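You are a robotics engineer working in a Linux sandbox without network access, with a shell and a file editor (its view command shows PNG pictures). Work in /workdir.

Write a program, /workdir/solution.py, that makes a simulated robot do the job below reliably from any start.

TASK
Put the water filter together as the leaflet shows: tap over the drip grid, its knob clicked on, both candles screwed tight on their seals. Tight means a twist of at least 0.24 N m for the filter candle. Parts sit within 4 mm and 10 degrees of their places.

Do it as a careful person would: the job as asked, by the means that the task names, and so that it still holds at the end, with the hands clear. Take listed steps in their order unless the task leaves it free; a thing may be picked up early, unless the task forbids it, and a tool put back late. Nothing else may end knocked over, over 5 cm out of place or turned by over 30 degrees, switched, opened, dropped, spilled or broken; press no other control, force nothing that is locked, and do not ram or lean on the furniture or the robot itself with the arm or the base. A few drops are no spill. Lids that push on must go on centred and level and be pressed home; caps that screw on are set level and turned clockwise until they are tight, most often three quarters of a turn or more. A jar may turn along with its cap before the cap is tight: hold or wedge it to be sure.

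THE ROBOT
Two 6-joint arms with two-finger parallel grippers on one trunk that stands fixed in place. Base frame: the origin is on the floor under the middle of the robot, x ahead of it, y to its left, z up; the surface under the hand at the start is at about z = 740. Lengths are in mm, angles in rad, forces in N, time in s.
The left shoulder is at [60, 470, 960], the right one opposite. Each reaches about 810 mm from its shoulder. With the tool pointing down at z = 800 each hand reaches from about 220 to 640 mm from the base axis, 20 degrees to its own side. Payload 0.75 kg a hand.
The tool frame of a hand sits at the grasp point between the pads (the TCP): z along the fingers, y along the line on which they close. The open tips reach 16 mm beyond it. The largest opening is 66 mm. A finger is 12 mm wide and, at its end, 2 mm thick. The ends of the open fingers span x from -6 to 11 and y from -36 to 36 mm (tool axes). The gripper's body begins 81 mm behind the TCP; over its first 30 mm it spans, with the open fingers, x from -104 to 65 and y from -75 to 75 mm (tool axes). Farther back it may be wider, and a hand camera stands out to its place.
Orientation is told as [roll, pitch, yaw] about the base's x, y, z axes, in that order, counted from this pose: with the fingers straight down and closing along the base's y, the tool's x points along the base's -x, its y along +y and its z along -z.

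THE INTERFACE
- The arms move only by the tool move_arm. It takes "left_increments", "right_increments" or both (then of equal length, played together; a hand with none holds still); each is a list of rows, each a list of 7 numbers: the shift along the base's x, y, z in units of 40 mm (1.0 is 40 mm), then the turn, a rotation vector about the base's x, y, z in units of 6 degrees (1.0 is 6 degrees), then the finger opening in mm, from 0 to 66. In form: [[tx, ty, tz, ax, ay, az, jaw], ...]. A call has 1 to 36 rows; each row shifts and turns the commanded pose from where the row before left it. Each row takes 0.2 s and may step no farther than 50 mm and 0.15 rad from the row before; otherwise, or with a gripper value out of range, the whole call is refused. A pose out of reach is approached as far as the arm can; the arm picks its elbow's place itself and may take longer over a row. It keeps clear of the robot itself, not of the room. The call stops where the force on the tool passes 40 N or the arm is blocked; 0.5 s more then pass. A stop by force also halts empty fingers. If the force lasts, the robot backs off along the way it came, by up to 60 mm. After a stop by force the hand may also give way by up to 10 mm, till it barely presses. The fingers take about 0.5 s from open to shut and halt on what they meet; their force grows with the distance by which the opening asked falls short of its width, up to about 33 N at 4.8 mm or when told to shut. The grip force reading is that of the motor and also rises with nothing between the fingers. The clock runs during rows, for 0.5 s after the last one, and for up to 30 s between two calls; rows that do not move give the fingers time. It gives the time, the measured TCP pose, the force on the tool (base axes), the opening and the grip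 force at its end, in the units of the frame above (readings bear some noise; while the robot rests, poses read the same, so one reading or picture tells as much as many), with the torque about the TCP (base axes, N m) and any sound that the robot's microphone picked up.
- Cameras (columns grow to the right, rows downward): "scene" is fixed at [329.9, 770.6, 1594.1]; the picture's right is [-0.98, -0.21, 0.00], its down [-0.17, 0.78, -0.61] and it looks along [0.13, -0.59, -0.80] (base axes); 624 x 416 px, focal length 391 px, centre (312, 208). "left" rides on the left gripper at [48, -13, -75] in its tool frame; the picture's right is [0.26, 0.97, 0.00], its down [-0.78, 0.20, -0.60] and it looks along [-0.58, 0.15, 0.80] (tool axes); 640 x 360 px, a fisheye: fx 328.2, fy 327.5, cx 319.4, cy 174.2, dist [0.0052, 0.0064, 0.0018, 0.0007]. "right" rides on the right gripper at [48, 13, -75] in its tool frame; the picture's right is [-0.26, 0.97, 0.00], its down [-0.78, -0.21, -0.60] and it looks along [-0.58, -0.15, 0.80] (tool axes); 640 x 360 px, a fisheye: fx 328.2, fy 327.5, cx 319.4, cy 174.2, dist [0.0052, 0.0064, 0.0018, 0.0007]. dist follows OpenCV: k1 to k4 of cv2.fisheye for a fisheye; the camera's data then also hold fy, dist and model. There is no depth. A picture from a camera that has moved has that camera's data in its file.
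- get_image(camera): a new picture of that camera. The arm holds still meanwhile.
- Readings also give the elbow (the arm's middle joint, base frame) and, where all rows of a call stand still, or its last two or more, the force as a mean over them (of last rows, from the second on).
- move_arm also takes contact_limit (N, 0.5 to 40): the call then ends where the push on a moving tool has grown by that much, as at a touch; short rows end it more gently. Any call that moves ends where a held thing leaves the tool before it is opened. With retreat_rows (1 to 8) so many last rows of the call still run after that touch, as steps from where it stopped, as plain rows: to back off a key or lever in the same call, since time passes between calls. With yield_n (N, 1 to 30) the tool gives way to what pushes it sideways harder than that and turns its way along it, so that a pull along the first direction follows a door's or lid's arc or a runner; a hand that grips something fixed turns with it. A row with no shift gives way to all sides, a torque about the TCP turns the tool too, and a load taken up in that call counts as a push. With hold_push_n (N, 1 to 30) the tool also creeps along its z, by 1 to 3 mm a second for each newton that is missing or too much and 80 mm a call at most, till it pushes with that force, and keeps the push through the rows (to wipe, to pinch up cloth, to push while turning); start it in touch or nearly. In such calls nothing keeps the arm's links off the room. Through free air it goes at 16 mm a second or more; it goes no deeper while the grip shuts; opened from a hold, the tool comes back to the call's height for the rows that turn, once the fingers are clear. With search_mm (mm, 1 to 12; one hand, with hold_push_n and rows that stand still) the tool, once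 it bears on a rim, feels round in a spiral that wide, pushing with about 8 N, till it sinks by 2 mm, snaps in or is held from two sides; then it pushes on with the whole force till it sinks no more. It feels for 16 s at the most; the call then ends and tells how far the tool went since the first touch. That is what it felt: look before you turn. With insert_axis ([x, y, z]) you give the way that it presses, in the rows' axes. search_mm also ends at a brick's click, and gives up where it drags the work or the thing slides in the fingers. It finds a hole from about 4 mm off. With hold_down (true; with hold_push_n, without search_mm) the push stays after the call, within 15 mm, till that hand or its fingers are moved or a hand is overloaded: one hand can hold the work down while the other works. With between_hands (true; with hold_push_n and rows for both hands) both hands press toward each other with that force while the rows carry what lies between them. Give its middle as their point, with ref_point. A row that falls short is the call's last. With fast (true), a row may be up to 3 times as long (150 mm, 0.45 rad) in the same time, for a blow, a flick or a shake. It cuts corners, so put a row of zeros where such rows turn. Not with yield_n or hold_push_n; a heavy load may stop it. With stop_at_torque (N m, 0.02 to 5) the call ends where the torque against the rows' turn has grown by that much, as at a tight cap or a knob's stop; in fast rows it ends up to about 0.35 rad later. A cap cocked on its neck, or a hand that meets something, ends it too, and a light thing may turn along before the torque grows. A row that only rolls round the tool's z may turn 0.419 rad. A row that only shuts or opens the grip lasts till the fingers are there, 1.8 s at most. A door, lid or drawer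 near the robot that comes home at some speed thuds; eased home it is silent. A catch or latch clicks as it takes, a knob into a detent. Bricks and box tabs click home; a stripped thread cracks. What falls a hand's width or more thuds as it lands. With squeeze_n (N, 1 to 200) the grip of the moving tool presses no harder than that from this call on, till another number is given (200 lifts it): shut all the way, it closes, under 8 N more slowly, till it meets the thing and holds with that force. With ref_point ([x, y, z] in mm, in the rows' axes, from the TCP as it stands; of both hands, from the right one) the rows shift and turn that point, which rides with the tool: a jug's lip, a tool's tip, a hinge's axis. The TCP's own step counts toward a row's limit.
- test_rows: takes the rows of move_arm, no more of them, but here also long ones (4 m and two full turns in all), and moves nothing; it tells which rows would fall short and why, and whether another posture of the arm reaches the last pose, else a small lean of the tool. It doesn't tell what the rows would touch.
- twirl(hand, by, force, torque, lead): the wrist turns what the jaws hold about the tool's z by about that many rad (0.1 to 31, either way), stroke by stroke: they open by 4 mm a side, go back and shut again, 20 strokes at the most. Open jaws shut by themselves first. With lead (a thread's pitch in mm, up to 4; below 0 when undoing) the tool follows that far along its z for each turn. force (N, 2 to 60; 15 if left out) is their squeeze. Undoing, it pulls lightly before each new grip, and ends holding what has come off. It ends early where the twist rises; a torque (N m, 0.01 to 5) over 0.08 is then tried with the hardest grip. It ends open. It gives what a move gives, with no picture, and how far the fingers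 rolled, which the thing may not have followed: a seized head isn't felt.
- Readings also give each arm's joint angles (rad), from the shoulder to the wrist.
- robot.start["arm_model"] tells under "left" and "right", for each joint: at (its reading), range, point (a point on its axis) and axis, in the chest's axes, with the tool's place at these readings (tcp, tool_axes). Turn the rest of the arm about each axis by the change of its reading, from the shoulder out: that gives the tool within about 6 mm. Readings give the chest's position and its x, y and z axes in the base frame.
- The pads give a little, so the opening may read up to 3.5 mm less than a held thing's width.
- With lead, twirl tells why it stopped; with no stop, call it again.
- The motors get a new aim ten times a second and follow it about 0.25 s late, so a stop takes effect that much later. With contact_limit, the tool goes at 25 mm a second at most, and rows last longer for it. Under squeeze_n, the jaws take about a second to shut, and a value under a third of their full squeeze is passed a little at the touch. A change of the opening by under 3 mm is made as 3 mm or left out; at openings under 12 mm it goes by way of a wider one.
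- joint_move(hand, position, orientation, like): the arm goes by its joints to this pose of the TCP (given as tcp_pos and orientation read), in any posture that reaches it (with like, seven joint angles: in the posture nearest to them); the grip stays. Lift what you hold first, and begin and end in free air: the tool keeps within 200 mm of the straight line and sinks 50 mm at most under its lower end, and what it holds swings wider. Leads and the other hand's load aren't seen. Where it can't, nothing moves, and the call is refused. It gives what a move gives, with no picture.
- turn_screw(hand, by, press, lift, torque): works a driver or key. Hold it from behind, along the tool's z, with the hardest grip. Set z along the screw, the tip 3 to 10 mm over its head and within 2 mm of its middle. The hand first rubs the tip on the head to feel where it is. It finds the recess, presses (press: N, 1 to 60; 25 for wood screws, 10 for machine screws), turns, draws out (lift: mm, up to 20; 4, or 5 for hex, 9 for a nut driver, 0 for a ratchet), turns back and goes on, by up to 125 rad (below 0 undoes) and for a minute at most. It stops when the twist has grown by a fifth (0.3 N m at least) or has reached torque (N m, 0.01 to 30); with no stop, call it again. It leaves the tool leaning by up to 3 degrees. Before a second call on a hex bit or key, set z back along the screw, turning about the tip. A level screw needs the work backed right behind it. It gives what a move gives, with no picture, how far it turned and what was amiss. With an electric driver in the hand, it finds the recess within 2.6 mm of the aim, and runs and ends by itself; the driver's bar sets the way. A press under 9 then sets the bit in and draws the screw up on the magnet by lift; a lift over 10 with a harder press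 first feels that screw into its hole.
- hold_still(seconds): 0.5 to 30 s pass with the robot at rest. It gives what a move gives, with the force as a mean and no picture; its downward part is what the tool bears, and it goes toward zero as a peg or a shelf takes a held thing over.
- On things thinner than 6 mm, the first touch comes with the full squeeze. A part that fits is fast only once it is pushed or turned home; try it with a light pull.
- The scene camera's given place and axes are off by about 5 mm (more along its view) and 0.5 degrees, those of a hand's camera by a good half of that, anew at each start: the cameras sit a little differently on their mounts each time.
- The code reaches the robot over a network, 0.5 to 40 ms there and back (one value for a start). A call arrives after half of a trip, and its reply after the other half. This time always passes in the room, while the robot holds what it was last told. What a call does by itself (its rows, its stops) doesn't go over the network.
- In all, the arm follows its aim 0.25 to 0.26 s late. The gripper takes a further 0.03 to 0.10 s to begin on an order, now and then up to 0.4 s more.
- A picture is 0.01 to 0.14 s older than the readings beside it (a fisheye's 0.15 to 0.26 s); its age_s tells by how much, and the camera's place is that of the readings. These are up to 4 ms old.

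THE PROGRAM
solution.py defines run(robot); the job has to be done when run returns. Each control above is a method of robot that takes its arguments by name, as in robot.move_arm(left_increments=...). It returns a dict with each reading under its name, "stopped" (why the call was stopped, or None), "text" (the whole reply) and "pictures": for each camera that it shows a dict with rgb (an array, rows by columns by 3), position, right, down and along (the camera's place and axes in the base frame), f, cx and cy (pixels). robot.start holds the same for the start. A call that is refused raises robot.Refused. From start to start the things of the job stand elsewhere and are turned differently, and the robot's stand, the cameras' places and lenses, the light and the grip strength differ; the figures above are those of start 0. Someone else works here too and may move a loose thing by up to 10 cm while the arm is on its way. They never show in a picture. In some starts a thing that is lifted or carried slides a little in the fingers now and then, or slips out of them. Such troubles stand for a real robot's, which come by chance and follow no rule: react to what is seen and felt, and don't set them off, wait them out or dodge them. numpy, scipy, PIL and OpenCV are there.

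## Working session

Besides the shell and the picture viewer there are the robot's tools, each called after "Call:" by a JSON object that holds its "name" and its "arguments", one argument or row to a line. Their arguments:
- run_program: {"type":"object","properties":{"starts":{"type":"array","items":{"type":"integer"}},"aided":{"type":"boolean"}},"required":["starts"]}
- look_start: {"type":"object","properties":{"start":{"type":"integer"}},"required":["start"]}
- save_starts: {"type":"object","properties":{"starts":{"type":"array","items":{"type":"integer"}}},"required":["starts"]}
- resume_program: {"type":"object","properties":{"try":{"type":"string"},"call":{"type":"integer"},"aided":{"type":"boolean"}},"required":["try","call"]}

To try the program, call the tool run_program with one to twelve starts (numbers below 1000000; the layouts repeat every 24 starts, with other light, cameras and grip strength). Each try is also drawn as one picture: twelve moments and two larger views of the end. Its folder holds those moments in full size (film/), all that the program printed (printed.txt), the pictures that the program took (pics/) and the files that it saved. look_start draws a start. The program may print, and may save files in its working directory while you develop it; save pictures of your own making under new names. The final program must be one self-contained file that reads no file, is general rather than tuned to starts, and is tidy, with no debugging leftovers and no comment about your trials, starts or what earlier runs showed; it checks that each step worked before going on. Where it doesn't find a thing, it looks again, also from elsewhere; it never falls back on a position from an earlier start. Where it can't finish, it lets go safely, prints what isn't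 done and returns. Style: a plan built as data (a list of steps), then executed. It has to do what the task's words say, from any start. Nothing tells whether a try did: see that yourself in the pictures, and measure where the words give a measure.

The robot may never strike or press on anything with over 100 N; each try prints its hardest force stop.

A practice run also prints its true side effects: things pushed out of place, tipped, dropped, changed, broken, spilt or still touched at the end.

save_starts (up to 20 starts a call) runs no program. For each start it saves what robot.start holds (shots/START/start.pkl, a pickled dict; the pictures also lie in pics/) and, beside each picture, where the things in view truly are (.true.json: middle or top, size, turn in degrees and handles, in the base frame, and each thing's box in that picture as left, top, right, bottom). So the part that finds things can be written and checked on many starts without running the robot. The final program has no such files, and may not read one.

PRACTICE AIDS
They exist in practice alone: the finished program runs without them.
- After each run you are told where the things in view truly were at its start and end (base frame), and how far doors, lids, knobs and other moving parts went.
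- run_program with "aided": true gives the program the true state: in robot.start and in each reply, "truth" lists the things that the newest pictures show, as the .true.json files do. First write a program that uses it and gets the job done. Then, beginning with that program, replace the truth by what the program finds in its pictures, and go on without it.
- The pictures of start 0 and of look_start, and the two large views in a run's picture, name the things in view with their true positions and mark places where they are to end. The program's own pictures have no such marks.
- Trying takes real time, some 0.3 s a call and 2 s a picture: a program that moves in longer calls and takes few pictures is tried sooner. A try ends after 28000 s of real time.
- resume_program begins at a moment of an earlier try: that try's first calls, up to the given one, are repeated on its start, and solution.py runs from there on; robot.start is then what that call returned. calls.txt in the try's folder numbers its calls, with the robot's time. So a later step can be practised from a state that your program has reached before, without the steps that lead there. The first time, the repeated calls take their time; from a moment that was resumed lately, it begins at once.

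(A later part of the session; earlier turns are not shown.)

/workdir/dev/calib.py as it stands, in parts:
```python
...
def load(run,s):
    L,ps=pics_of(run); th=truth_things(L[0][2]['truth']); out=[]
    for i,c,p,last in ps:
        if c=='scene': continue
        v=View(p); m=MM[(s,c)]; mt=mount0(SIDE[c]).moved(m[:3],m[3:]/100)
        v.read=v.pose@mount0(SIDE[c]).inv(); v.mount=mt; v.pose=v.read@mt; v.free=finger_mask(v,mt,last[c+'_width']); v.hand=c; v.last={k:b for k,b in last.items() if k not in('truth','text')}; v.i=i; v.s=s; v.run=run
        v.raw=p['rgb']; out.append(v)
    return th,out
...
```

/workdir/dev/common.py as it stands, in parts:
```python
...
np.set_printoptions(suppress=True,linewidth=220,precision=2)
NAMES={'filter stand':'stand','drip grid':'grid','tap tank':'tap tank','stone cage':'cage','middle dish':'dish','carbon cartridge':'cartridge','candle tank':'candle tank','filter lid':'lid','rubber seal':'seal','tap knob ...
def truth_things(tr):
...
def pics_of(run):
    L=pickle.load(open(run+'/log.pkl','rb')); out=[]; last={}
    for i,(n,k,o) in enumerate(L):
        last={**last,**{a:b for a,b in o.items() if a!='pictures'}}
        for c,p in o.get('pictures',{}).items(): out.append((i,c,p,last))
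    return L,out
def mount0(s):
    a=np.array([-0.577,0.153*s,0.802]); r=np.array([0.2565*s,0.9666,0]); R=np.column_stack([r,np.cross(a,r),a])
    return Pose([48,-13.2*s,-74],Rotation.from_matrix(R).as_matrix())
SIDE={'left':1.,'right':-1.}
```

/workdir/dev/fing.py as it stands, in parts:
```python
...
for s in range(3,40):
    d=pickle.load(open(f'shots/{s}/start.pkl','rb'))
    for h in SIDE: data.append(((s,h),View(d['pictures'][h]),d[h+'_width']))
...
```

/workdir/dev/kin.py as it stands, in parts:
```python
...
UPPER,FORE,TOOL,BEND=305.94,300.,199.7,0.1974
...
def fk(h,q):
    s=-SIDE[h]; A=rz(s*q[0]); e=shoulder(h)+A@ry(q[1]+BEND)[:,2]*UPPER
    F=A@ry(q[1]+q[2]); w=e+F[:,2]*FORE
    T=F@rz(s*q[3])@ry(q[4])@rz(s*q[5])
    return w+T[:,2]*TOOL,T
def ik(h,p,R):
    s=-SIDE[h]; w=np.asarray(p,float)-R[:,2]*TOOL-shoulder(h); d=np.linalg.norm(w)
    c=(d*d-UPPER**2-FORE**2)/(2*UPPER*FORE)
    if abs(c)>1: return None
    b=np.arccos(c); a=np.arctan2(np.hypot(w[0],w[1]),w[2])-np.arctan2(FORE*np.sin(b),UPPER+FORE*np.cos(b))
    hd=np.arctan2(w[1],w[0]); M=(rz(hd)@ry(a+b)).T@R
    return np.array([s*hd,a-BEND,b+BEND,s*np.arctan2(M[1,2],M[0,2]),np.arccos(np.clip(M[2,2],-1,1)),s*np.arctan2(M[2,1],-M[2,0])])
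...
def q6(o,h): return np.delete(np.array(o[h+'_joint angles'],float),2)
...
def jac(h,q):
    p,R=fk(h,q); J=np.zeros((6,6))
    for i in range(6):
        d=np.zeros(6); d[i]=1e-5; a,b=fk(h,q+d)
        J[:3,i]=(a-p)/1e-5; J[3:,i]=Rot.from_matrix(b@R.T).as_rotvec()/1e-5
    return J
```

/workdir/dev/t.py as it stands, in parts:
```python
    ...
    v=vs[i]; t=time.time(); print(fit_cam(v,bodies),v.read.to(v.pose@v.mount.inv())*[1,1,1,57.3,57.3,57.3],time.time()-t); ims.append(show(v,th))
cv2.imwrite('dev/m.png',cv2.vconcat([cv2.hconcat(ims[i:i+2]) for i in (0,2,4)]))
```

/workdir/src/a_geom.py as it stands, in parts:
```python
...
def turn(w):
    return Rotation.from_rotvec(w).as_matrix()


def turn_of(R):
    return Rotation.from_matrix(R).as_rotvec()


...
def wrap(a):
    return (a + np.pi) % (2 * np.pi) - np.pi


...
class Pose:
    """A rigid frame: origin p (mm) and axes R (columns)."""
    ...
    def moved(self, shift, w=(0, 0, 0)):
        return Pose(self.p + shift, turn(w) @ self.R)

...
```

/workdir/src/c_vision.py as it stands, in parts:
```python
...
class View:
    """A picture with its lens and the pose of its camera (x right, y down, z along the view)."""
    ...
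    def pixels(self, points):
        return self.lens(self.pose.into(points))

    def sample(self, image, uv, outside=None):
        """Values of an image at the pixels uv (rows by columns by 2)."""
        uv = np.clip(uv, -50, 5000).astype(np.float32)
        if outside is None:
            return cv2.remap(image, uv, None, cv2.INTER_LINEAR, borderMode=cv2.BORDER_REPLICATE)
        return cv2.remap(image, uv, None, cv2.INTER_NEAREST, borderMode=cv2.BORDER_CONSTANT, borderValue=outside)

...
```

```bash
cd /workdir; cat > dev/ctl2.py <<'E'
exec(open('dev/common.py').read()); exec(open('dev/kin.py').read())
from scipy.spatial.transform import Rotation as Rot
R0=np.diag([-1.,1.,-1.])
def rotm(o): return Rot.from_euler('xyz',o).as_matrix()@R0
np.set_printoptions(precision=1)
band=np.array([3.,18,9,3,3.5,3.5])*1e-3
for kinds in ('c','pt','ptw','ptc','ptg','ptgc','ptwgc'):
 print(kinds)
 for s in range(3):
  for h in SIDE:
    L=pickle.load(open(f'runs/007_start{s}/log.pkl','rb'))
    c=Pose(L[0][2][h+'_tcp_pos'],R0); qc=ik(h,c.p,c.R); z=np.zeros(6); X=[];Y=[]
    for n,k,o in L:
        if h+'_increments' not in k: continue
        for r in k[h+'_increments']:
            c=c.moved(np.array(r[:3])*40,np.radians(r[3:6])*6); q=ik(h,c.p,c.R)
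            if q is None: continue
            z=np.clip(z+wrap(q-qc),-band,band); qc=q
        if any('reach' in a for a in o): break
        q=q6(o,h)
        if q[4]<0.5: continue
        Y.append((wrap(qc-q)-z)*1000); Ji=np.linalg.inv(jac(h,qc)); F=[]
        if 'p' in kinds: F+=list(Ji[:,:3].T*1000)
        if 't' in kinds: F+=list((Ji[:,3:]@c.R).T)
        if 'w' in kinds: F+=list((Ji[:,3:]).T)
        if 'c' in kinds: F+=list(np.eye(6))
        if 'g' in kinds:
            s2=np.sin(q[1]+BEND); s3=np.sin(q[1]+q[2]); s5=np.sin(q[1]+q[2]+q[4]); I=np.eye(6); F+=[I[1]*s2,I[1]*s3,I[2]*s3,I[4]*s5]
        X.append(np.array(F).T)
    A=np.vstack(X); y=np.concatenate(Y); w=np.linalg.solve(A.T@A+1e-3*np.eye(A.shape[1]),A.T@y)
    print('  ',s,h[0],(y-A@w).reshape(-1,6).std(0),w,L[0][2][h+'_orientation'])
E
python3 dev/ctl2.py
```

```text
c
   0 l [2.5 7.8 7.4 4.5 5.9 4.4] [  2.5  -9.1   8.5  -3.  -21.7   5. ] [0.012, 0.005, 0.0]
   0 r [ 3.8 11.2 11.5  9.1 12.2  8.6] [  3.2 -15.9  13.8  -5.7 -19.9   7.3] [-0.005, 0.005, 0.002]
   1 l [2.4 6.8 8.4 3.7 6.8 4. ] [  3.3 -13.2   7.4  -5.  -16.8   6.6] [0.009, 0.009, 0.0]
   1 r [ 2.1 12.  14.3  3.1  9.8  4.1] [  3.2 -20.1  20.5  -6.2 -26.    9.1] [-0.007, 0.01, 0.003]
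   2 l [ 4.5  9.4 12.6  4.8  6.8  5.6] [  4.5 -14.1  16.5  -7.1 -24.8   9.7] [0.012, 0.007, -0.002]
   2 r [ 3.8 10.4 16.6  4.2  9.5  4.7] [  0.9 -12.2   6.7  -0.8 -16.5   3.2] [-0.01, 0.007, 0.002]
pt
   0 l [2.4 4.8 3.9 3.5 3.8 3.8] [-1.   0.7 -4.4 -4.6  1.7 -2.2] [0.012, 0.005, 0.0]
   0 r [3.  7.  4.7 3.3 4.  5.3] [-2.3 -1.7 -4.2 10.   4.9  1.7] [-0.005, 0.005, 0.002]
   1 l [2.7 5.3 7.3 4.  5.9 3.5] [-0.8  0.6 -2.2 -6.2 -3.2 -1.7] [0.009, 0.009, 0.0]
   1 r [3.1 7.1 4.4 4.3 4.3 4.3] [-2.5 -2.  -3.7  7.7 -0.1  3.8] [-0.007, 0.01, 0.003]
   2 l [4.5 6.1 8.1 4.5 5.5 5.6] [-1.5  1.5 -4.3 -7.2 -2.2 -4.5] [0.012, 0.007, -0.002]
   2 r [ 4.2  7.2 11.   3.2  7.1  4.5] [-0.8 -0.9 -3.6  4.6  2.1  1.7] [-0.01, 0.007, 0.002]
ptw
   0 l [2.4 5.4 5.5 5.5 4.  3.9] [  0.7  -0.7  -0.7  -4.6   5.   -7.4  -9.7 -14.9  -4.7] [0.012, 0.005, 0.0]
   0 r [3.2 8.  6.  5.4 5.1 5.9] [ -0.5  -0.4  -0.1   9.5   7.3  -7.6  13.2 -11.4  -9.5] [-0.005, 0.005, 0.002]
   1 l [2.5 5.4 8.1 5.2 6.  3.4] [  0.6  -0.4   0.4  -7.5   2.6 -10.9  -9.9 -12.4  -8.3] [0.009, 0.009, 0.0]
   1 r [3.1 6.9 6.  4.8 5.2 4.2] [ -0.9  -0.1   0.3   4.6   6.2  10.4  11.1 -18.8   6.8] [-0.007, 0.01, 0.003]
   2 l [4.6 6.7 9.5 4.5 5.4 5.5] [ -0.1   0.5  -1.6  -7.3   1.5 -11.5  -8.1 -11.9  -6.1] [0.012, 0.007, -0.002]
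   2 r [ 4.4  7.3 12.3  4.8  7.3  5.1] [ 0.5  0.3 -0.7  7.3  4.8  0.8 12.2 -9.5 -1.6] [-0.01, 0.007, 0.002]
ptc
   0 l [1.6 4.3 3.3 2.6 3.3 2.9] [  0.1  -0.   -8.7  -4.5   4.7  -1.3   1.1 -17.  -10.5   0.3   2.2   1.3] [0.012, 0.005, 0.0]
   0 r [1.9 5.9 4.7 3.  3.3 4.4] [ -0.3  -0.6  -8.4  10.6   7.2   1.4   1.3 -21.1  -7.8  -0.6   1.4   1.4] [-0.005, 0.005, 0.002]
   1 l [1.9 4.7 4.1 2.6 3.2 2.8] [  0.2  -0.8  -8.1  -5.9   3.5  -0.5  -0.4 -22.4  -6.8   1.    3.2   0.5] [0.009, 0.009, 0.0]
   1 r [2.1 6.9 2.9 2.5 3.2 3.1] [ -1.7  -1.3  -6.7   6.5   5.4   1.8   0.1 -17.7  -6.    1.1  -4.9   1.8] [-0.007, 0.01, 0.003]
   2 l [3.7 5.8 5.7 2.5 3.9 4.2] [ -0.    0.7 -12.4  -7.5   4.3  -2.4   2.5 -22.8 -14.1   0.6  11.1   2.4] [0.012, 0.007, -0.002]
   2 r [3.6 6.8 8.  3.2 5.7 4.2] [  0.7   0.3 -10.7   4.    4.8   1.    0.2 -21.3 -16.5   1.6  12.1   1. ] [-0.01, 0.007, 0.002]
ptg
   0 l [1.6 2.5 3.4 2.6 3.3 2.9] [  0.   -0.3  -7.8  -4.3   4.5  -2.  -16.8 -11.1  -8.5  -3.9] [0.012, 0.005, 0.0]
   0 r [1.9 3.4 4.6 3.  3.3 4.4] [ -0.5  -0.2  -7.6  10.3   6.7   1.9 -19.  -14.1  -5.4  -3.1] [-0.005, 0.005, 0.002]
   1 l [1.9 2.9 4.  2.6 3.3 2.8] [  0.5  -0.8  -7.4  -5.7   3.8  -1.6 -13.8 -17.6  -3.6   1. ] [0.009, 0.009, 0.0]
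   1 r [2.1 3.4 3.  2.5 3.  3.1] [ -1.7  -1.   -7.6   5.7   4.6   3.9 -20.9 -10.8  -8.7  -6.4] [-0.007, 0.01, 0.003]
   2 l [3.6 4.5 6.7 2.4 4.4 4.1] [ -0.6   0.4  -9.4  -6.9   4.6  -3.8 -15.8 -14.4  -7.8   2. ] [0.012, 0.007, -0.002]
   2 r [3.7 5.8 8.9 3.4 5.8 4.4] [  0.3   0.   -7.4   4.4   5.1   2.  -12.5 -13.7  -9.4  -4.4] [-0.01, 0.007, 0.002]
ptgc
   0 l [1.6 2.5 3.3 2.6 3.2 2.9] [  0.2  -0.1  -7.5  -4.5   4.4  -1.3   1.1   7.8 -14.4   0.3  -0.9   1.3 -17.  -18.8   7.2  -4.4] [0.012, 0.005, 0.0]
   0 r [1.9 3.4 4.1 3.  3.2 4.3] [ -0.5  -0.7  -5.6  10.1   6.4   1.6   1.3  25.1 -46.8  -0.8  -7.4   1.6 -20.5 -37.3  47.4   0.9] [-0.005, 0.005, 0.002]
   1 l [1.9 2.9 4.  2.6 3.2 2.8] [  0.5  -0.8  -8.1  -6.2   3.5  -0.6  -0.2 -10.7  10.1   1.1   2.8   0.6 -13.8  -6.9 -16.3   0.8] [0.009, 0.009, 0.0]
   1 r [2.  3.3 2.9 2.5 3.  3. ] [ -1.7  -0.9  -6.8   5.9   5.1   1.7  -0.4  -8.1  -5.4   0.6  -4.3   1.7 -20.7  -2.4  -0.4  -2.7] [-0.007, 0.01, 0.003]
   2 l [3.6 4.2 5.2 2.6 3.8 4.3] [  0.5   0.6 -14.8  -8.4   4.4  -2.3   2.7 -99.5  47.3   1.4  18.8   2.3 -12.7  81.8 -67.9  -5.5] [0.012, 0.007, -0.002]
   2 r [3.6 5.7 7.8 3.2 5.4 4.1] [  1.1   0.5 -11.1   4.6   4.    0.9   0.3 -46.7  21.7   2.1  15.    0.9 -12.   29.8 -38.8 -14.4] [-0.01, 0.007, 0.002]
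ptwgc
   0 l [1.6 2.5 3.3 2.6 3.2 2.9] [ -0.    0.   -7.6  -4.5   4.2  -1.2   0.5   1.2   0.4   1.1   7.  -12.1   0.1  -1.7   1.2 -17.  -18.    4.6  -5.2] [0.012, 0.005, 0.0]
   0 r [2.  3.4 4.1 3.  3.1 4.3] [ -0.5  -1.   -5.6  10.1   6.3   0.6  -0.4   0.7  -2.    1.6  25.2 -46.3  -0.3  -8.    0.6 -20.5 -37.2  46.7   0.3] [-0.005, 0.005, 0.002]
   1 l [1.9 2.9 4.  2.5 3.2 2.9] [  0.6  -0.4  -8.1  -5.9   3.3   0.8   1.6  -0.2   2.8   0.1 -11.    9.5   2.8   2.3  -0.8 -13.8  -6.6 -15.5  -1.1] [0.009, 0.009, 0.0]
   1 r [2.1 3.3 3.  2.4 3.  3. ] [ -2.   -1.9  -6.9   5.9   4.7   0.3  -3.6   2.5  -3.    0.2  -8.1  -7.1   2.6  -7.5   0.3 -20.7  -2.3   1.2  -5.8] [-0.007, 0.01, 0.003]
   2 l [3.6 4.2 5.2 2.4 3.8 4.2] [  0.4  -0.  -14.8  -8.3   4.7  -1.3  -3.6   1.    2.7   2.8 -99.9  48.4  -1.9  19.1   1.3 -12.8  81.6 -68.5  -0.9] [0.012, 0.007, -0.002]
   2 r [3.5 5.6 7.8 3.4 5.4 4. ] [  2.    0.3 -10.9   4.9   4.9  -0.7   1.6  -3.3  -3.8   1.2 -42.8  10.9   3.6  17.   -0.7 -11.8  25.6 -27.  -12.9] [-0.01, 0.007, 0.002]
```

```bash
cd /workdir; cat > dev/errm5.py <<'E'
exec(open('dev/common.py').read()); exec(open('dev/kin.py').read())
from scipy.spatial.transform import Rotation as Rot
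from scipy.optimize import least_squares
D=pickle.load(open('dev/errdata.pkl','rb')); MM=pickle.load(open('dev/mounts.pkl','rb'))
CV={(c[0],c[2]):c[7] for c in pickle.load(open('dev/cams2.pkl','rb'))}
np.set_printoptions(precision=1)
band=np.array([3.,18,9,3,3.5,3.5])*1e-3
LL={}
def dirs(run,h):
    if (run,h) not in LL:
        L=pickle.load(open(run+'/log.pkl','rb')); z=np.zeros(6); q=q6(L[0][2],h); out=[]
        for n,k,o in L:
            if h+'_joint angles' in o: p=q6(o,h); z=np.clip(z+(p-q)/0.004,-1,1); q=p
            out.append(z)
        LL[run,h]=out
    return LL[run,h]
for kinds in ('','m','mg','mb','mgb','mgbp'):
  print(kinds)
  for s in range(3):
    for h in SIDE:
        d=[x for x in D if x[0]==s and x[1]==h and x[2][4]>0.5]; m=MM[s,h]; mt=mount0(SIDE[h]).moved(m[:3],m[3:]/100)
        Q=[ik(h,*x[3]) for x in d]; Q=[x[2] for x in d]; Z=[dirs(x[5],h)[x[6]] for x in d]; CT=[Pose(*x[4])@mt for x in d]
        off=[Pose(*fk(h,x[2])).to(Pose(*x[3])) for x in d]; off=np.array(off)-np.mean(off,0)
        Wh=[np.linalg.cholesky(np.linalg.inv(CV[x[5],x[6]]+np.diag([.3**2]*3+[.0012**2]*3))).T for x in d]
        def res(y,raw=False):
            r=[]
            for q,z,ct,w,o in zip(Q,Z,CT,Wh,off):
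                qq=q+y[:6]/1e3
                if 'g' in kinds:
                    s2=np.sin(q[1]+BEND); s3=np.sin(q[1]+q[2]); s5=np.sin(q[1]+q[2]+q[4]); qq=qq+np.array([0,y[12]*s2+y[13]*s5,y[14]*(s3-1)+y[15]*s5,0,y[16]*s5,0])/1e3
                if 'b' in kinds: qq=qq+z*y[17:23]/1e3
                T=Pose(*fk(h,qq)).moved(o[:3],o[3:])
                if 'p' in kinds: T=T.moved(y[23:26])
                c=T@(mt.moved(y[6:9],y[9:12]/1e3) if 'm' in kinds else mt)
                e=c.inv()@ct; e=np.r_[e.p,turn_of(e.R)]
                r.append((T.to(ct@(mt.moved(y[6:9],y[9:12]/1e3) if 'm' in kinds else mt).inv()))*[1,1,1,1e3,1e3,1e3] if raw else w@e)
            return np.array(r) if raw else np.r_[np.concatenate(r),y/np.r_[[50]*6,[2]*3,[5]*3,[20]*5,[5]*6,[3]*3]]
        o=least_squares(res,np.zeros(26),loss='soft_l1'); y=o.x; r=res(y,True)
        print('  ',s,h[0],round(o.cost/len(d),2),1.48*np.median(np.abs(r),0),y[:6],y[6:12] if 'm' in kinds else '',y[12:17] if 'g' in kinds else '',y[17:23] if 'b' in kinds else '',y[23:] if 'p' in kinds else '')
E
time python3 dev/errm5.py
```

```text
   0 l 10.04 [1.4 1.6 1.  4.4 6.5 2.3] [ -6.3  12.2 -17.4   3.3  25.6   5.3]    
   0 r 8.53 [1.5 1.5 1.4 3.9 4.5 2.3] [ -5.6  12.1 -19.1  -4.8  30.5  32.6]    
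   1 l 7.23 [1.2 1.1 2.  2.1 2.1 0.9] [ -0.4 -11.6  21.1  12.8 -35.5 -32.5]    
   1 r 8.43 [0.8 1.8 1.1 2.4 2.8 2. ] [ 38.   -3.1   7.3 -71.7 -39.1  87.6]    
   2 l 10.04 [1.4 1.4 1.7 4.1 4.6 2.3] [  1.3  14.7 -18.9 -15.1  26.4  25.7]    
   2 r 9.14 [1.6 1.4 1.  4.7 6.6 2.6] [-24.    5.5  -9.   52.7  18.5 -23. ]    
m
   0 l 7.4 [0.9 1.2 1.1 4.7 2.9 1.4] [ -4.8  10.3 -11.4  -1.3  23.7   7.7] [-1.6  0.3 -0.8  6.1 -2.2 -0.1]   
   0 r 8.24 [1.6 1.4 1.3 3.6 4.3 2.2] [ -5.3  11.8 -15.9  -5.1  27.4  32.8] [-0.7 -0.2 -0.8 -1.1  0.7  0.3]   
   1 l 5.87 [0.8 1.1 1.3 1.9 2.4 1. ] [ -0.2  -3.5  19.8  11.6 -39.1 -31.7] [ 1.2 -0.3 -3.1  1.1 -3.6  0.3]   
   1 r 6.36 [0.7 1.  0.9 1.8 2.2 1.6] [ 34.7  -4.2   6.8 -71.8 -36.   84.4] [-0.7  2.3  0.6  0.3 -2.1 -0.1]   
   2 l 8.66 [0.9 1.3 1.5 4.9 3.8 1.6] [  4.5  15.2 -15.3 -20.7  24.7  30.2] [-0.6  1.2 -1.4  6.4 -2.9 -0.5]   
   2 r 7.32 [0.8 1.  1.  2.7 5.  2.2] [-23.9   5.9  -2.7  52.4  11.8 -22.9] [-1.1 -0.7 -2.5 -2.9  1.8 -0.1]   
mg
   0 l 6.92 [0.7 1.2 0.8 3.8 3.7 1.4] [ -5.1  15.8 -11.1  -0.9  21.7   7.5] [-1.3  0.2 -2.2  5.5 -2.8 -0.1] [ -5.6  -2.   -0.2   5.2 -12.4]  
   0 r 7.4 [1.6 1.5 1.6 3.5 4.1 2.3] [ -4.8  14.2 -18.4  -5.4  30.6  33.3] [-0.8 -0.3 -1.8 -1.4  0.   0.3] [ -2.7   4.7  -0.7  11.4 -21.7]  
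   1 l 4.9 [0.7 0.7 1.  1.6 2.3 0.9] [ -0.7  -7.7  24.6  11.3 -42.1 -31.9] [ 0.9 -0.5 -3.5  1.7 -2.7  0.4] [  4.1  13.2  -0.6 -27.6  14.3]  
   1 r 5.66 [0.6 1.  0.7 2.3 2.1 1.6] [ 34.6  -6.9   9.7 -71.5 -35.9  84.2] [-0.8  2.3  0.9  0.5 -1.7 -0.1] [ 2.5 -0.6  3.6 -7.9 -2.3]  
   2 l 8.4 [1.1 1.2 1.5 4.8 3.7 1.6] [  4.4  14.6 -20.5 -21.   29.2  30.2] [-0.5  0.9 -0.6  6.6 -3.  -0.5] [  1.9  -3.6  -9.8  21.1 -17.8]  
   2 r 7.1 [0.9 1.  0.6 2.  4.3 2.5] [-24.2   4.2  -7.2  53.1  15.9 -23.4] [-1.1 -0.7 -1.1 -2.1  2.8 -0.1] [  2.5 -10.1 -31.1  11.6  -6.7]  
mb
   0 l 6.92 [0.8 1.  1.1 4.8 2.4 1.7] [ -4.9  11.1 -11.3  -1.2  22.7   7.6] [-1.3  0.2 -1.1  5.6 -2.3 -0.1]  [-0.8 -0.6 -1.2 -0.7 -1.5 -0.7] 
   0 r 8.05 [1.8 1.5 1.4 3.4 5.  2.3] [ -5.1  11.6 -16.3  -5.3  27.9  32.9] [-0.6 -0.4 -0.6 -0.8  0.9  0.3]  [-0.6 -0.4 -0.7 -1.1 -0.9 -0.5] 
   1 l 5.15 [0.7 0.8 1.4 2.3 2.4 0.8] [ -0.6  -5.   19.4  10.6 -37.5 -31.7] [ 1.2 -0.5 -2.4  1.9 -3.3  0.4]  [ 0.3 -0.3 -2.3 -1.  -1.4 -0.6] 
   1 r 6.2 [0.8 1.  0.9 2.1 2.2 1.4] [ 34.5  -4.4   6.7 -71.9 -35.6  84.2] [-0.7  2.2  0.9  0.5 -2.1 -0.1]  [ 0.7  0.3  0.1 -0.7 -0.2  0.3] 
   2 l 7.28 [0.8 1.2 1.2 5.1 3.  1. ] [  4.7  15.5 -15.7 -21.5  24.4  30.3] [-0.6  1.  -1.5  7.2 -3.5 -0.5]  [-0.5 -2.  -1.8  0.5 -1.1 -0.6] 
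   2 r 6.41 [0.9 0.9 1.  2.5 5.  2.3] [-23.6   6.2  -3.3  51.7  12.4 -22.8] [-1.  -0.6 -2.5 -3.5  1.8 -0.1]  [-0.3 -2.  -2.5 -1.2 -0.5 -0.9] 
mgb
   0 l 6.41 [0.5 0.9 1.  4.1 2.8 1.7] [ -5.2  15.8 -11.9  -0.7  21.9   7.2] [-1.2  0.  -2.1  5.1 -2.9 -0. ] [ -5.3  -2.1  -5.    9.9 -17.1] [-1.   0.1 -1.5 -0.7 -1.7 -0.6] 
   0 r 7.2 [1.5 1.3 1.5 3.2 4.7 2.2] [ -4.7  14.8 -18.   -5.7  30.2  33.3] [-0.7 -0.4 -2.  -1.4  0.   0.3] [ -3.7   4.9   0.6   9.8 -21.9] [-0.6  0.1 -0.5 -0.8 -0.8 -0.3] 
   1 l 4.39 [0.7 0.8 0.7 2.3 2.4 0.9] [ -0.6  -9.4  22.4  10.6 -38.5 -31.7] [ 0.8 -0.5 -2.1  2.2 -2.5  0.4] [  4.2  10.1  -6.9 -22.8  12.7] [ 0.3 -0.7 -2.  -0.9 -1.5 -0.7] 
   1 r 5.47 [0.6 0.9 0.6 2.6 2.  1.3] [ 34.5  -7.2   8.7 -71.5 -34.9  84.1] [-0.7  2.2  1.2  0.7 -1.9 -0.1] [ 3.4 -1.9  5.7 -5.1 -4.2] [ 0.5 -0.5 -0.7 -0.6 -0.7  0.2] 
   2 l 7.06 [1.  1.3 1.2 5.3 3.8 1. ] [  4.3  16.2 -18.7 -20.8  27.8  29.8] [-0.5  0.8 -0.9  6.6 -3.6 -0.4] [  0.7 -11.9   1.1  14.8 -13.4] [-0.5 -2.3 -1.9  0.6 -1.6 -0.7] 
   2 r 6.13 [0.9 0.8 1.1 2.6 4.4 2.2] [-23.8   3.8  -6.5  52.2  15.1 -23.1] [-1.1 -0.7 -1.2 -2.8  3.1 -0.1] [  2.4  -5.3 -34.8   3.3  -0.1] [-0.3 -2.  -2.3 -1.3 -0.8 -0.9] 
mgbp
   0 l 4.57 [0.5 0.5 0.6 3.1 2.9 1.4] [ 0.5  2.4  0.6 -1.1 21.1 12.8] [-0.5 -0.1 -1.4  5.1 -3.9 -0.1] [  1.   -1.3  -3.    4.4 -11.4] [-0.4 -0.2 -1.4 -1.  -2.1 -0.5] [ 4.6  0.4 -0.4]
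   0 r 5.28 [1.1 0.9 1.2 3.5 3.1 2.1] [ 3.5  2.7 -1.3 -6.4 23.8 41.9] [-0.4  0.4 -4.2 -0.5  0.2  0.2] [  0.6  12.4   2.5  -4.6 -12.2] [-0.5  0.2 -0.9 -0.6 -0.9 -0.1] [ 5.4 -1.2 -1.9]
   1 l 2.66 [0.3 0.4 0.5 2.2 1.6 0.9] [ -3.9   2.4   4.   10.9 -31.  -35.1] [-0.   0.3 -1.1  2.1 -1.8  0.2] [ 0.6  0.2 -5.9  2.  -5.5] [-0.5 -0.6 -1.7 -0.3 -1.4 -0.9] [-4.7  0.6  0.2]
   1 r 4.45 [0.5 0.3 0.7 2.2 1.5 1.1] [ 25.1  10.4  -6.7 -71.4 -34.2  74.8] [-0.9  0.9  0.2 -0.5 -2.7  0.1] [ -2.4  -9.1   7.7   9.2 -13.3] [ 0.8 -0.6 -0.8 -0.7 -0.7  0.3] [-6.3  1.8  1. ]
   2 l 5.8 [0.4 0.5 1.1 4.3 2.5 1.1] [ 10.7   3.2   0.5 -20.7  20.6  36.2] [-0.3  0.8 -0.1  6.2 -4.2 -0.5] [ 4.  -3.2 -2.5 -3.4 -2.4] [-0.2 -2.5 -2.2  0.2 -1.5 -0.6] [4.8 0.5 1.5]
   2 r 5.14 [0.7 0.7 0.8 2.1 3.4 2.1] [-14.   -2.9   2.1  51.9  12.6 -13.4] [-1.   0.2 -2.9 -2.7  2.  -0.3] [  3.9   5.2 -39.8 -13.5   6.6] [-0.3 -2.2 -2.5 -1.1 -1.4 -0.9] [ 4.3 -3.1 -1.8]
real	3m47.911s
user	3m47.079s
sys	0m0.886s
```

```bash
cd /workdir; cat > dev/top.py <<'E'
exec(open('dev/common.py').read())
RAD={'stand':95,'grid':30,'tap tank':88,'knob':13,'cage':29,'dish':90,'cartridge':27,'candle tank':88,'seal':17,'candle':26.5,'lid':90}
ims=[]
for s in range(24):
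    d=pickle.load(open(f'shots/{s}/start.pkl','rb')); v=View(d['pictures']['scene'])
    tr={}
    for f in glob.glob(f'shots/{s}/pics/*.true.json'):
        for t in json.load(open(f))['things']: tr[tuple(t['centre'])]=t
    th=truth_things(tr.values())
    k=3.6; X,Y=np.meshgrid(np.arange(950,150,-k),np.arange(900,-850,-k),indexing='ij')
    im=np.clip(v.sample(v.rgb,v.pixels(np.dstack([X,Y,740+0*X])),0)[:,:,::-1]*1.2,0,255).astype(np.uint8).copy()
    px=lambda p:(int((900-p[1])/k),int((950-p[0])/k))
    for kind,p in th:
        cv2.circle(im,px(p.p),int(RAD[kind]/k),(0,255,0),1)
        if kind in('stand','tap tank'): cv2.circle(im,px(p.out([128,0,0])),int((35 if kind=='stand' else 12)/k),(0,255,0),1)
    cv2.circle(im,px((400,-110)),int(95/k),(0,0,255),1)
    cv2.line(im,px((300,900)),px((300,-850)),(255,255,0),1)
    cv2.putText(im,f'{s} n={len(th)}',(5,18),0,0.6,(0,255,255),2); ims.append(im)
cv2.imwrite('dev/m.png',cv2.vconcat([cv2.hconcat(ims[i:i+4]) for i in range(0,24,4)]))
E
python3 dev/top.py
```

```text
(no output)
```

View /workdir/dev/m.png

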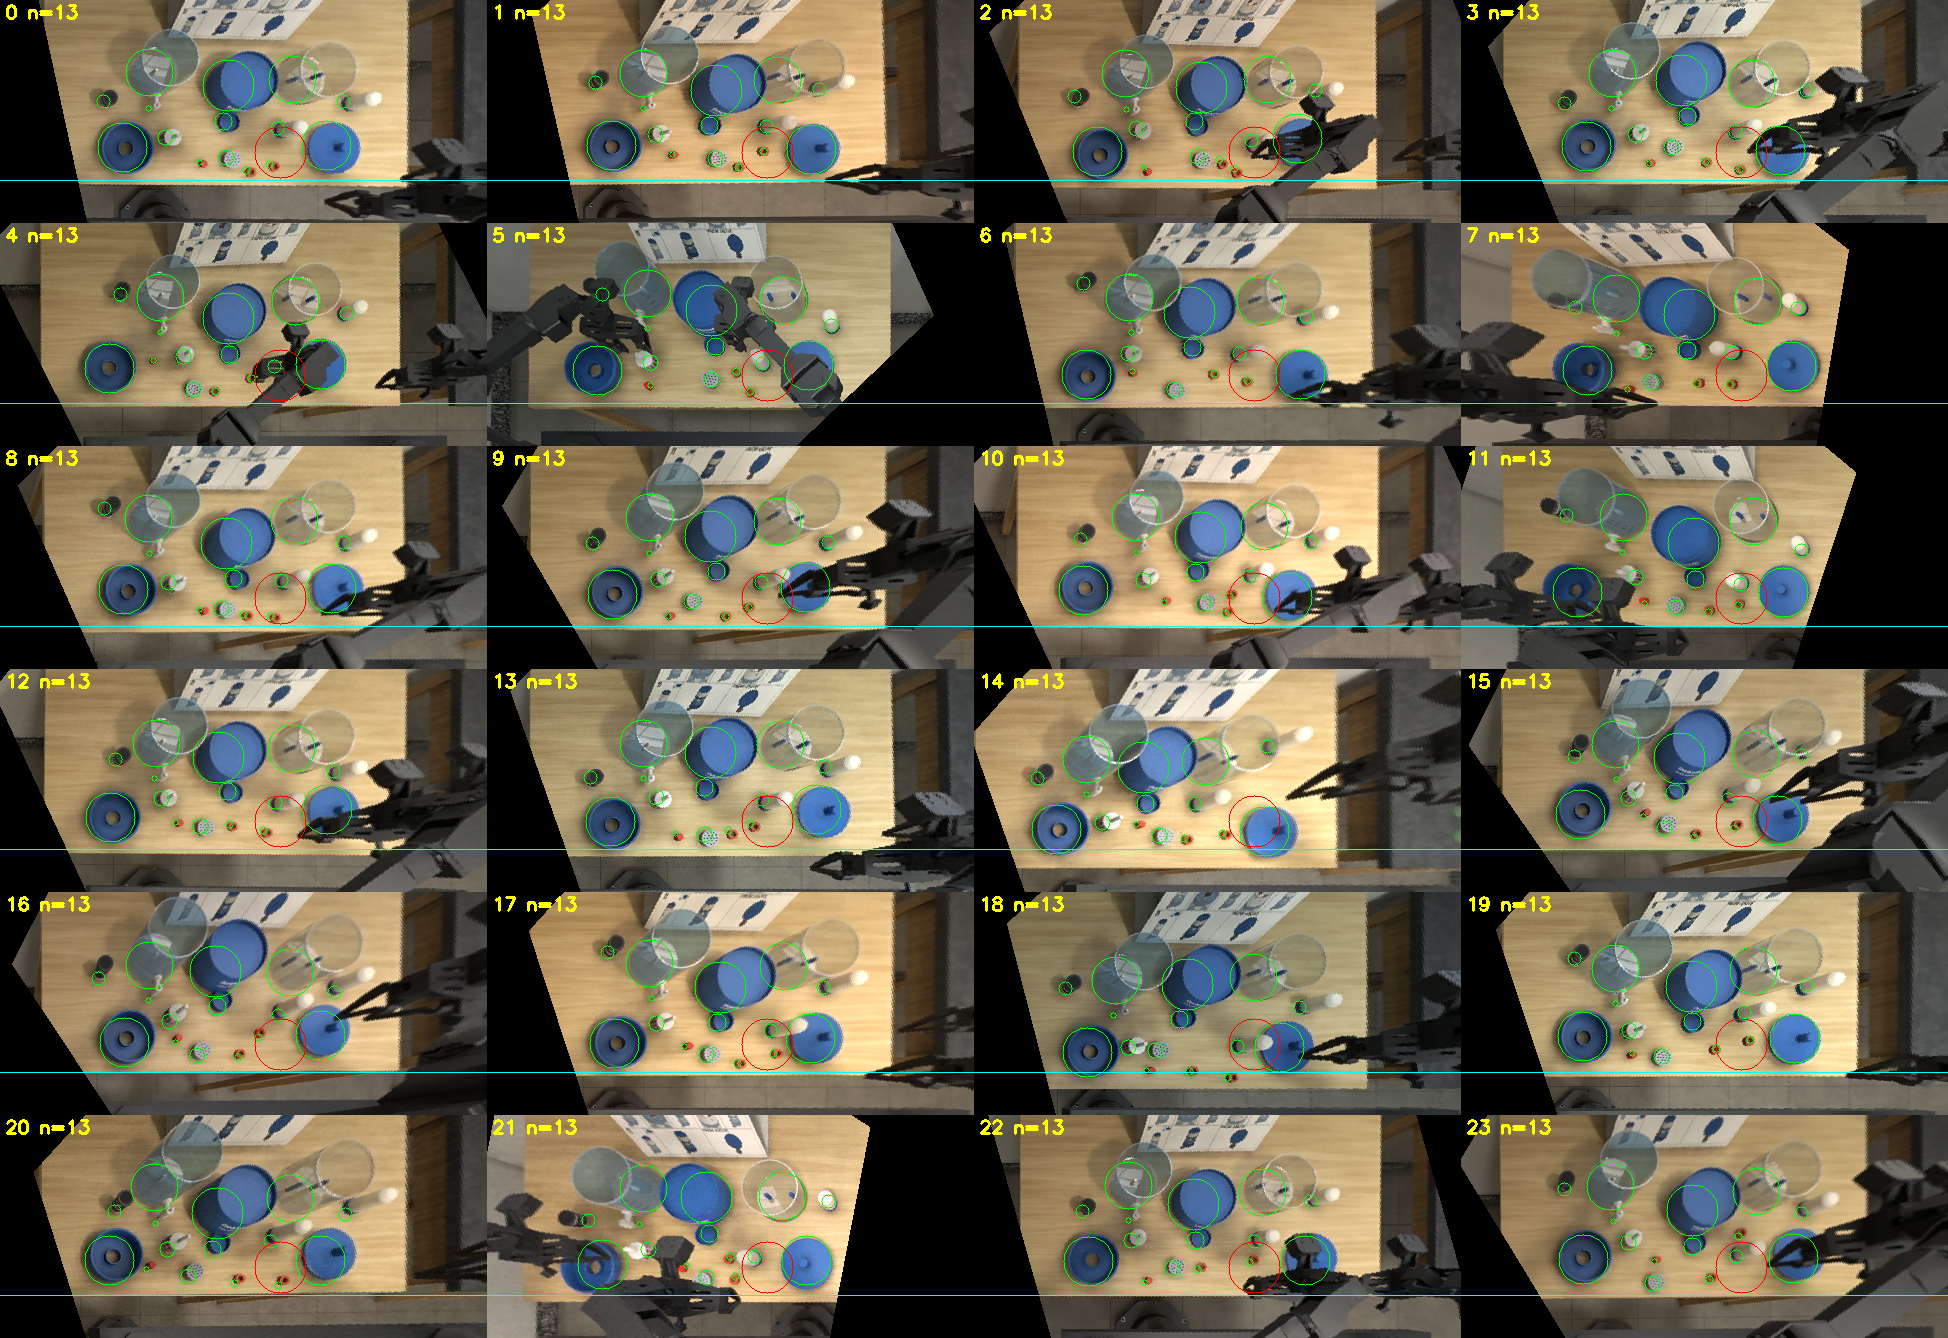

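```bash
cd /workdir; cat > dev/ctl3.py <<'E'
exec(open('dev/common.py').read()); exec(open('dev/kin.py').read())
from scipy.spatial.transform import Rotation as Rot
from scipy.optimize import least_squares
R0=np.diag([-1.,1.,-1.])
def rotm(o): return Rot.from_euler('xyz',o).as_matrix()@R0
np.set_printoptions(precision=2)
for s in range(3):
  for h in SIDE:
    L=pickle.load(open(f'runs/007_start{s}/log.pkl','rb'))
    c=Pose(L[0][2][h+'_tcp_pos'],R0); D=[]; qp=q6(L[0][2],h); z=np.zeros(6)
    for n,k,o in L:
        if h+'_increments' not in k: continue
        for r in k[h+'_increments']: c=c.moved(np.array(r[:3])*40,np.radians(r[3:6])*6)
        if any('reach' in a for a in o): break
        q=q6(o,h); mv=q-qp; qp=q
        if q[4]<0.5: continue
        J=jac(h,q); tau=J.T@np.r_[np.array(o[h+'_wrist_force'])/1000,o[h+'_wrist_torque']]
        q2=ik(h,np.array(o[h+'_tcp_pos']),rotm(o[h+'_orientation']))
        D.append((c,(q+q2)/2,tau,mv))
    def res(y):
        r=[]
        for c,q,tau,mv in D:
            qc=ik(h,c.p+y[:3],c.R@turn(y[3:6]/1e3)); s2=np.sin(q[1]+BEND); s3=np.sin(q[1]+q[2]); s5=np.sin(q[1]+q[2]+q[4])
            if qc is None: qc=q
            r.append(wrap(qc-q)*1e3-y[6:12]*tau-np.array([0,y[12]*s2+y[13]*s3+y[16]*s5,y[14]*s3+y[17]*s5,0,y[15]*s5,0]))
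        return np.concatenate(r)
    o=least_squares(res,np.r_[0,0,7,0,0,0,np.ones(6)*-10,np.zeros(6)],loss='soft_l1'); y=o.x
    print(s,h,'res',res(y).reshape(-1,6).std(0),'off',y[:6],'K',1e3/y[6:12],'sag',y[12:])
    T=np.array([d[2] for d in D]); M=np.array([d[3] for d in D])
    print('    tau when moved +',[ (round(T[M[:,j]>0.02,j].mean(),2),round(T[M[:,j]>0.02,j].std(),2)) for j in range(6)],'\n    -',[ (round(T[M[:,j]<-0.02,j].mean(),2),round(T[M[:,j]<-0.02,j].std(),2)) for j in range(6)])
MM=pickle.load(open('dev/mounts.pkl','rb')); A=[];B=[]
for s in range(40):
    d=pickle.load(open(f'shots/{s}/start.pkl','rb'))
    for h in SIDE:
        g=Pose(d[h+'_tcp_pos'],rotm(d[h+'_orientation'])).inv()@View(d['pictures'][h]).pose
        A.append(mount0(SIDE[h]).to(g)*[1,1,1,100,100,100]); B.append(MM[s,h])
A=np.array(A);B=np.array(B); print(A.mean(0),A.std(0),B.mean(0),B.std(0),(A-B).std(0),[round(np.corrcoef(A[:,i],B[:,i])[0,1],2) for i in range(6)])
E
python3 dev/ctl3.py 2>&1 | sed 's/np.float64//g'
```

```text
0 left res [ 2.41 16.86  3.74  2.77  3.77  4.34] off [-0.55  0.73  8.12  5.1  -4.83  2.46] K [-216.12  431.03 -624.93 -314.43 3787.26  -31.77] sag [  2.17 -31.13  -7.56  -5.04  17.36   2.55]
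    tau when moved + [((-0.27), (0.3)), ((1.02), (1.82)), ((-2.89), (3.16)), ((0.08), (0.18)), ((1.55), (2.45)), ((-0.01), (0.03))] 
    - [((0.4), (0.24)), ((1.22), (1.92)), ((5.34), (1.18)), ((-0.07), (0.16)), ((-0.5), (2.47)), ((-0.01), (0.04))]
0 right res [ 2.77 17.38  3.34  2.99  4.39  5.07] off [  0.64   0.26   7.29 -11.    -7.09  -1.89] K [-383.26  114.35 -668.23 -255.04 1136.4   -18.43] sag [-15.27 -22.8   -2.42  -8.72 -13.55 -12.39]
    tau when moved + [((-0.37), (0.39)), ((1.58), (0.91)), ((-3.28), (2.61)), ((0.1), (0.17)), ((0.97), (2.5)), ((-0.0), (0.03))] 
    - [((0.4), (0.36)), ((0.14), (1.1)), ((4.87), (0.84)), ((-0.01), (0.13)), ((0.45), (2.7)), ((-0.0), (0.04))]
1 left res [ 2.47 17.2   4.5   2.92  4.5   4.07] off [-0.27  0.91  7.18  6.75 -4.    0.59] K [ -236.3  11216.44  -498.09 -4055.96  1315.25   -27.44] sag [-11.92 -30.21  -4.3   -3.2   -5.34  -3.14]
    tau when moved + [((-0.23), (0.4)), ((2.29), (0.82)), ((-2.72), (3.55)), ((0.1), (0.15)), ((1.75), (2.6)), ((-0.03), (0.03))] 
    - [((0.32), (0.23)), ((0.59), (1.83)), ((5.46), (1.45)), ((-0.13), (0.13)), ((-0.41), (2.87)), ((-0.0), (0.02))]
1 right res [ 1.81 17.02  3.75  2.64  3.69  3.98] off [ 1.45  0.37  7.39 -6.27 -3.41 -3.49] K [-322.89   95.33 -562.71 -293.84 1493.    -52.62] sag [-23.21 -16.91  -8.01 -10.19 -12.08   3.81]
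    tau when moved + [((-0.23), (0.15)), ((1.61), (1.07)), ((-4.43), (1.06)), ((-0.03), (0.12)), ((0.71), (2.96)), ((-0.0), (0.04))] 
    - [((0.18), (0.2)), ((0.01), (1.28)), ((5.05), (1.03)), ((-0.07), (0.1)), ((-0.62), (2.49)), ((0.01), (0.03))]
2 left res [ 3.52 18.21  6.87  2.7   4.65  4.47] off [ 1.48 -0.39  8.6   7.59 -5.6   2.15] K [-453.43  221.04 -523.27 -151.25 1864.39  -38.61] sag [-40.24 -10.   -13.98 -16.65 -37.56  28.41]
    tau when moved + [((-0.16), (0.22)), ((1.81), (1.28)), ((-3.11), (2.68)), ((0.03), (0.2)), ((1.69), (3.15)), ((0.01), (0.03))] 
    - [((0.23), (0.26)), ((-0.53), (0.82)), ((5.59), (0.9)), ((0.02), (0.19)), ((-0.89), (2.31)), ((0.02), (0.03))]
2 right res [ 3.88 18.12  8.33  3.43  6.04  5.61] off [-0.46 -0.46  7.48 -4.27 -4.97 -1.57] K [-233.1   184.79 -471.78 -777.26 2861.21  -15.32] sag [-14.14 -22.62 -11.48  -6.1  -19.01  13.32]
    tau when moved + [((-0.35), (0.33)), ((1.85), (1.23)), ((-4.21), (2.16)), ((0.16), (0.12)), ((1.65), (3.53)), ((-0.01), (0.03))] 
    - [((0.38), (0.23)), ((0.11), (1.43)), ((5.61), (0.98)), ((-0.06), (0.13)), ((0.54), (2.86)), ((0.02), (0.03))]
[ 0.31  0.1  -0.18 -0.02  0.03 -0.  ] [0.76 0.69 0.28 0.1  0.09 0.12] [-0.    0.21 -0.   -0.07 -0.    0.02] [2.25 1.73 2.71 0.34 0.27 0.29] [2.42 1.84 2.74 0.36 0.29 0.31] [(-0.07), (0.05), (-0.03), (-0.11), (-0.04), (0.0)]
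```

```bash
cd /workdir; cat > dev/cl.py <<'E'
exec(open('dev/calib.py').read())
th,vs=load('runs/005_start0',0); vs=vs[2:]
def crop(i,x,y,w,h,s,g=1.5):
    im=cv2.rotate(vs[i].raw[:,:,::-1].copy(),cv2.ROTATE_180)
    return np.clip(cv2.resize(im[y:y+h,x:x+w],None,fx=s,fy=s,interpolation=cv2.INTER_CUBIC)*g,0,255).astype(np.uint8)
a=cv2.hconcat([crop(15,200,120,320,240,3,1.7),crop(7,180,80,320,240,3,2)])
b=cv2.hconcat([crop(22,180,130,320,240-10,3,1.1),crop(17,200,10,320,230,3,1.6)])
cv2.imwrite('dev/m.png',cv2.vconcat([a,b]))
E
python3 dev/cl.py; python3 -c "
import pickle
d=pickle.load(open('/workdir/shots/0/start.pkl','rb')); print({k:v for k,v in d['pictures']['left'].items() if k!='rgb'})"
```

```text
{'position': array([ 224.9,   86.4, 1157.1]), 'right': array([-0.256 ,  0.9666,  0.0144]), 'down': array([0.779 , 0.1974, 0.5951]), 'along': array([ 0.5724,  0.1635, -0.8035]), 'f': 328.2, 'cx': 319.4, 'cy': 174.2, 'fy': 327.5, 'dist': array([0.0052, 0.0064, 0.0018, 0.0007]), 'model': 'fisheye', 'age_s': 0.213}
```

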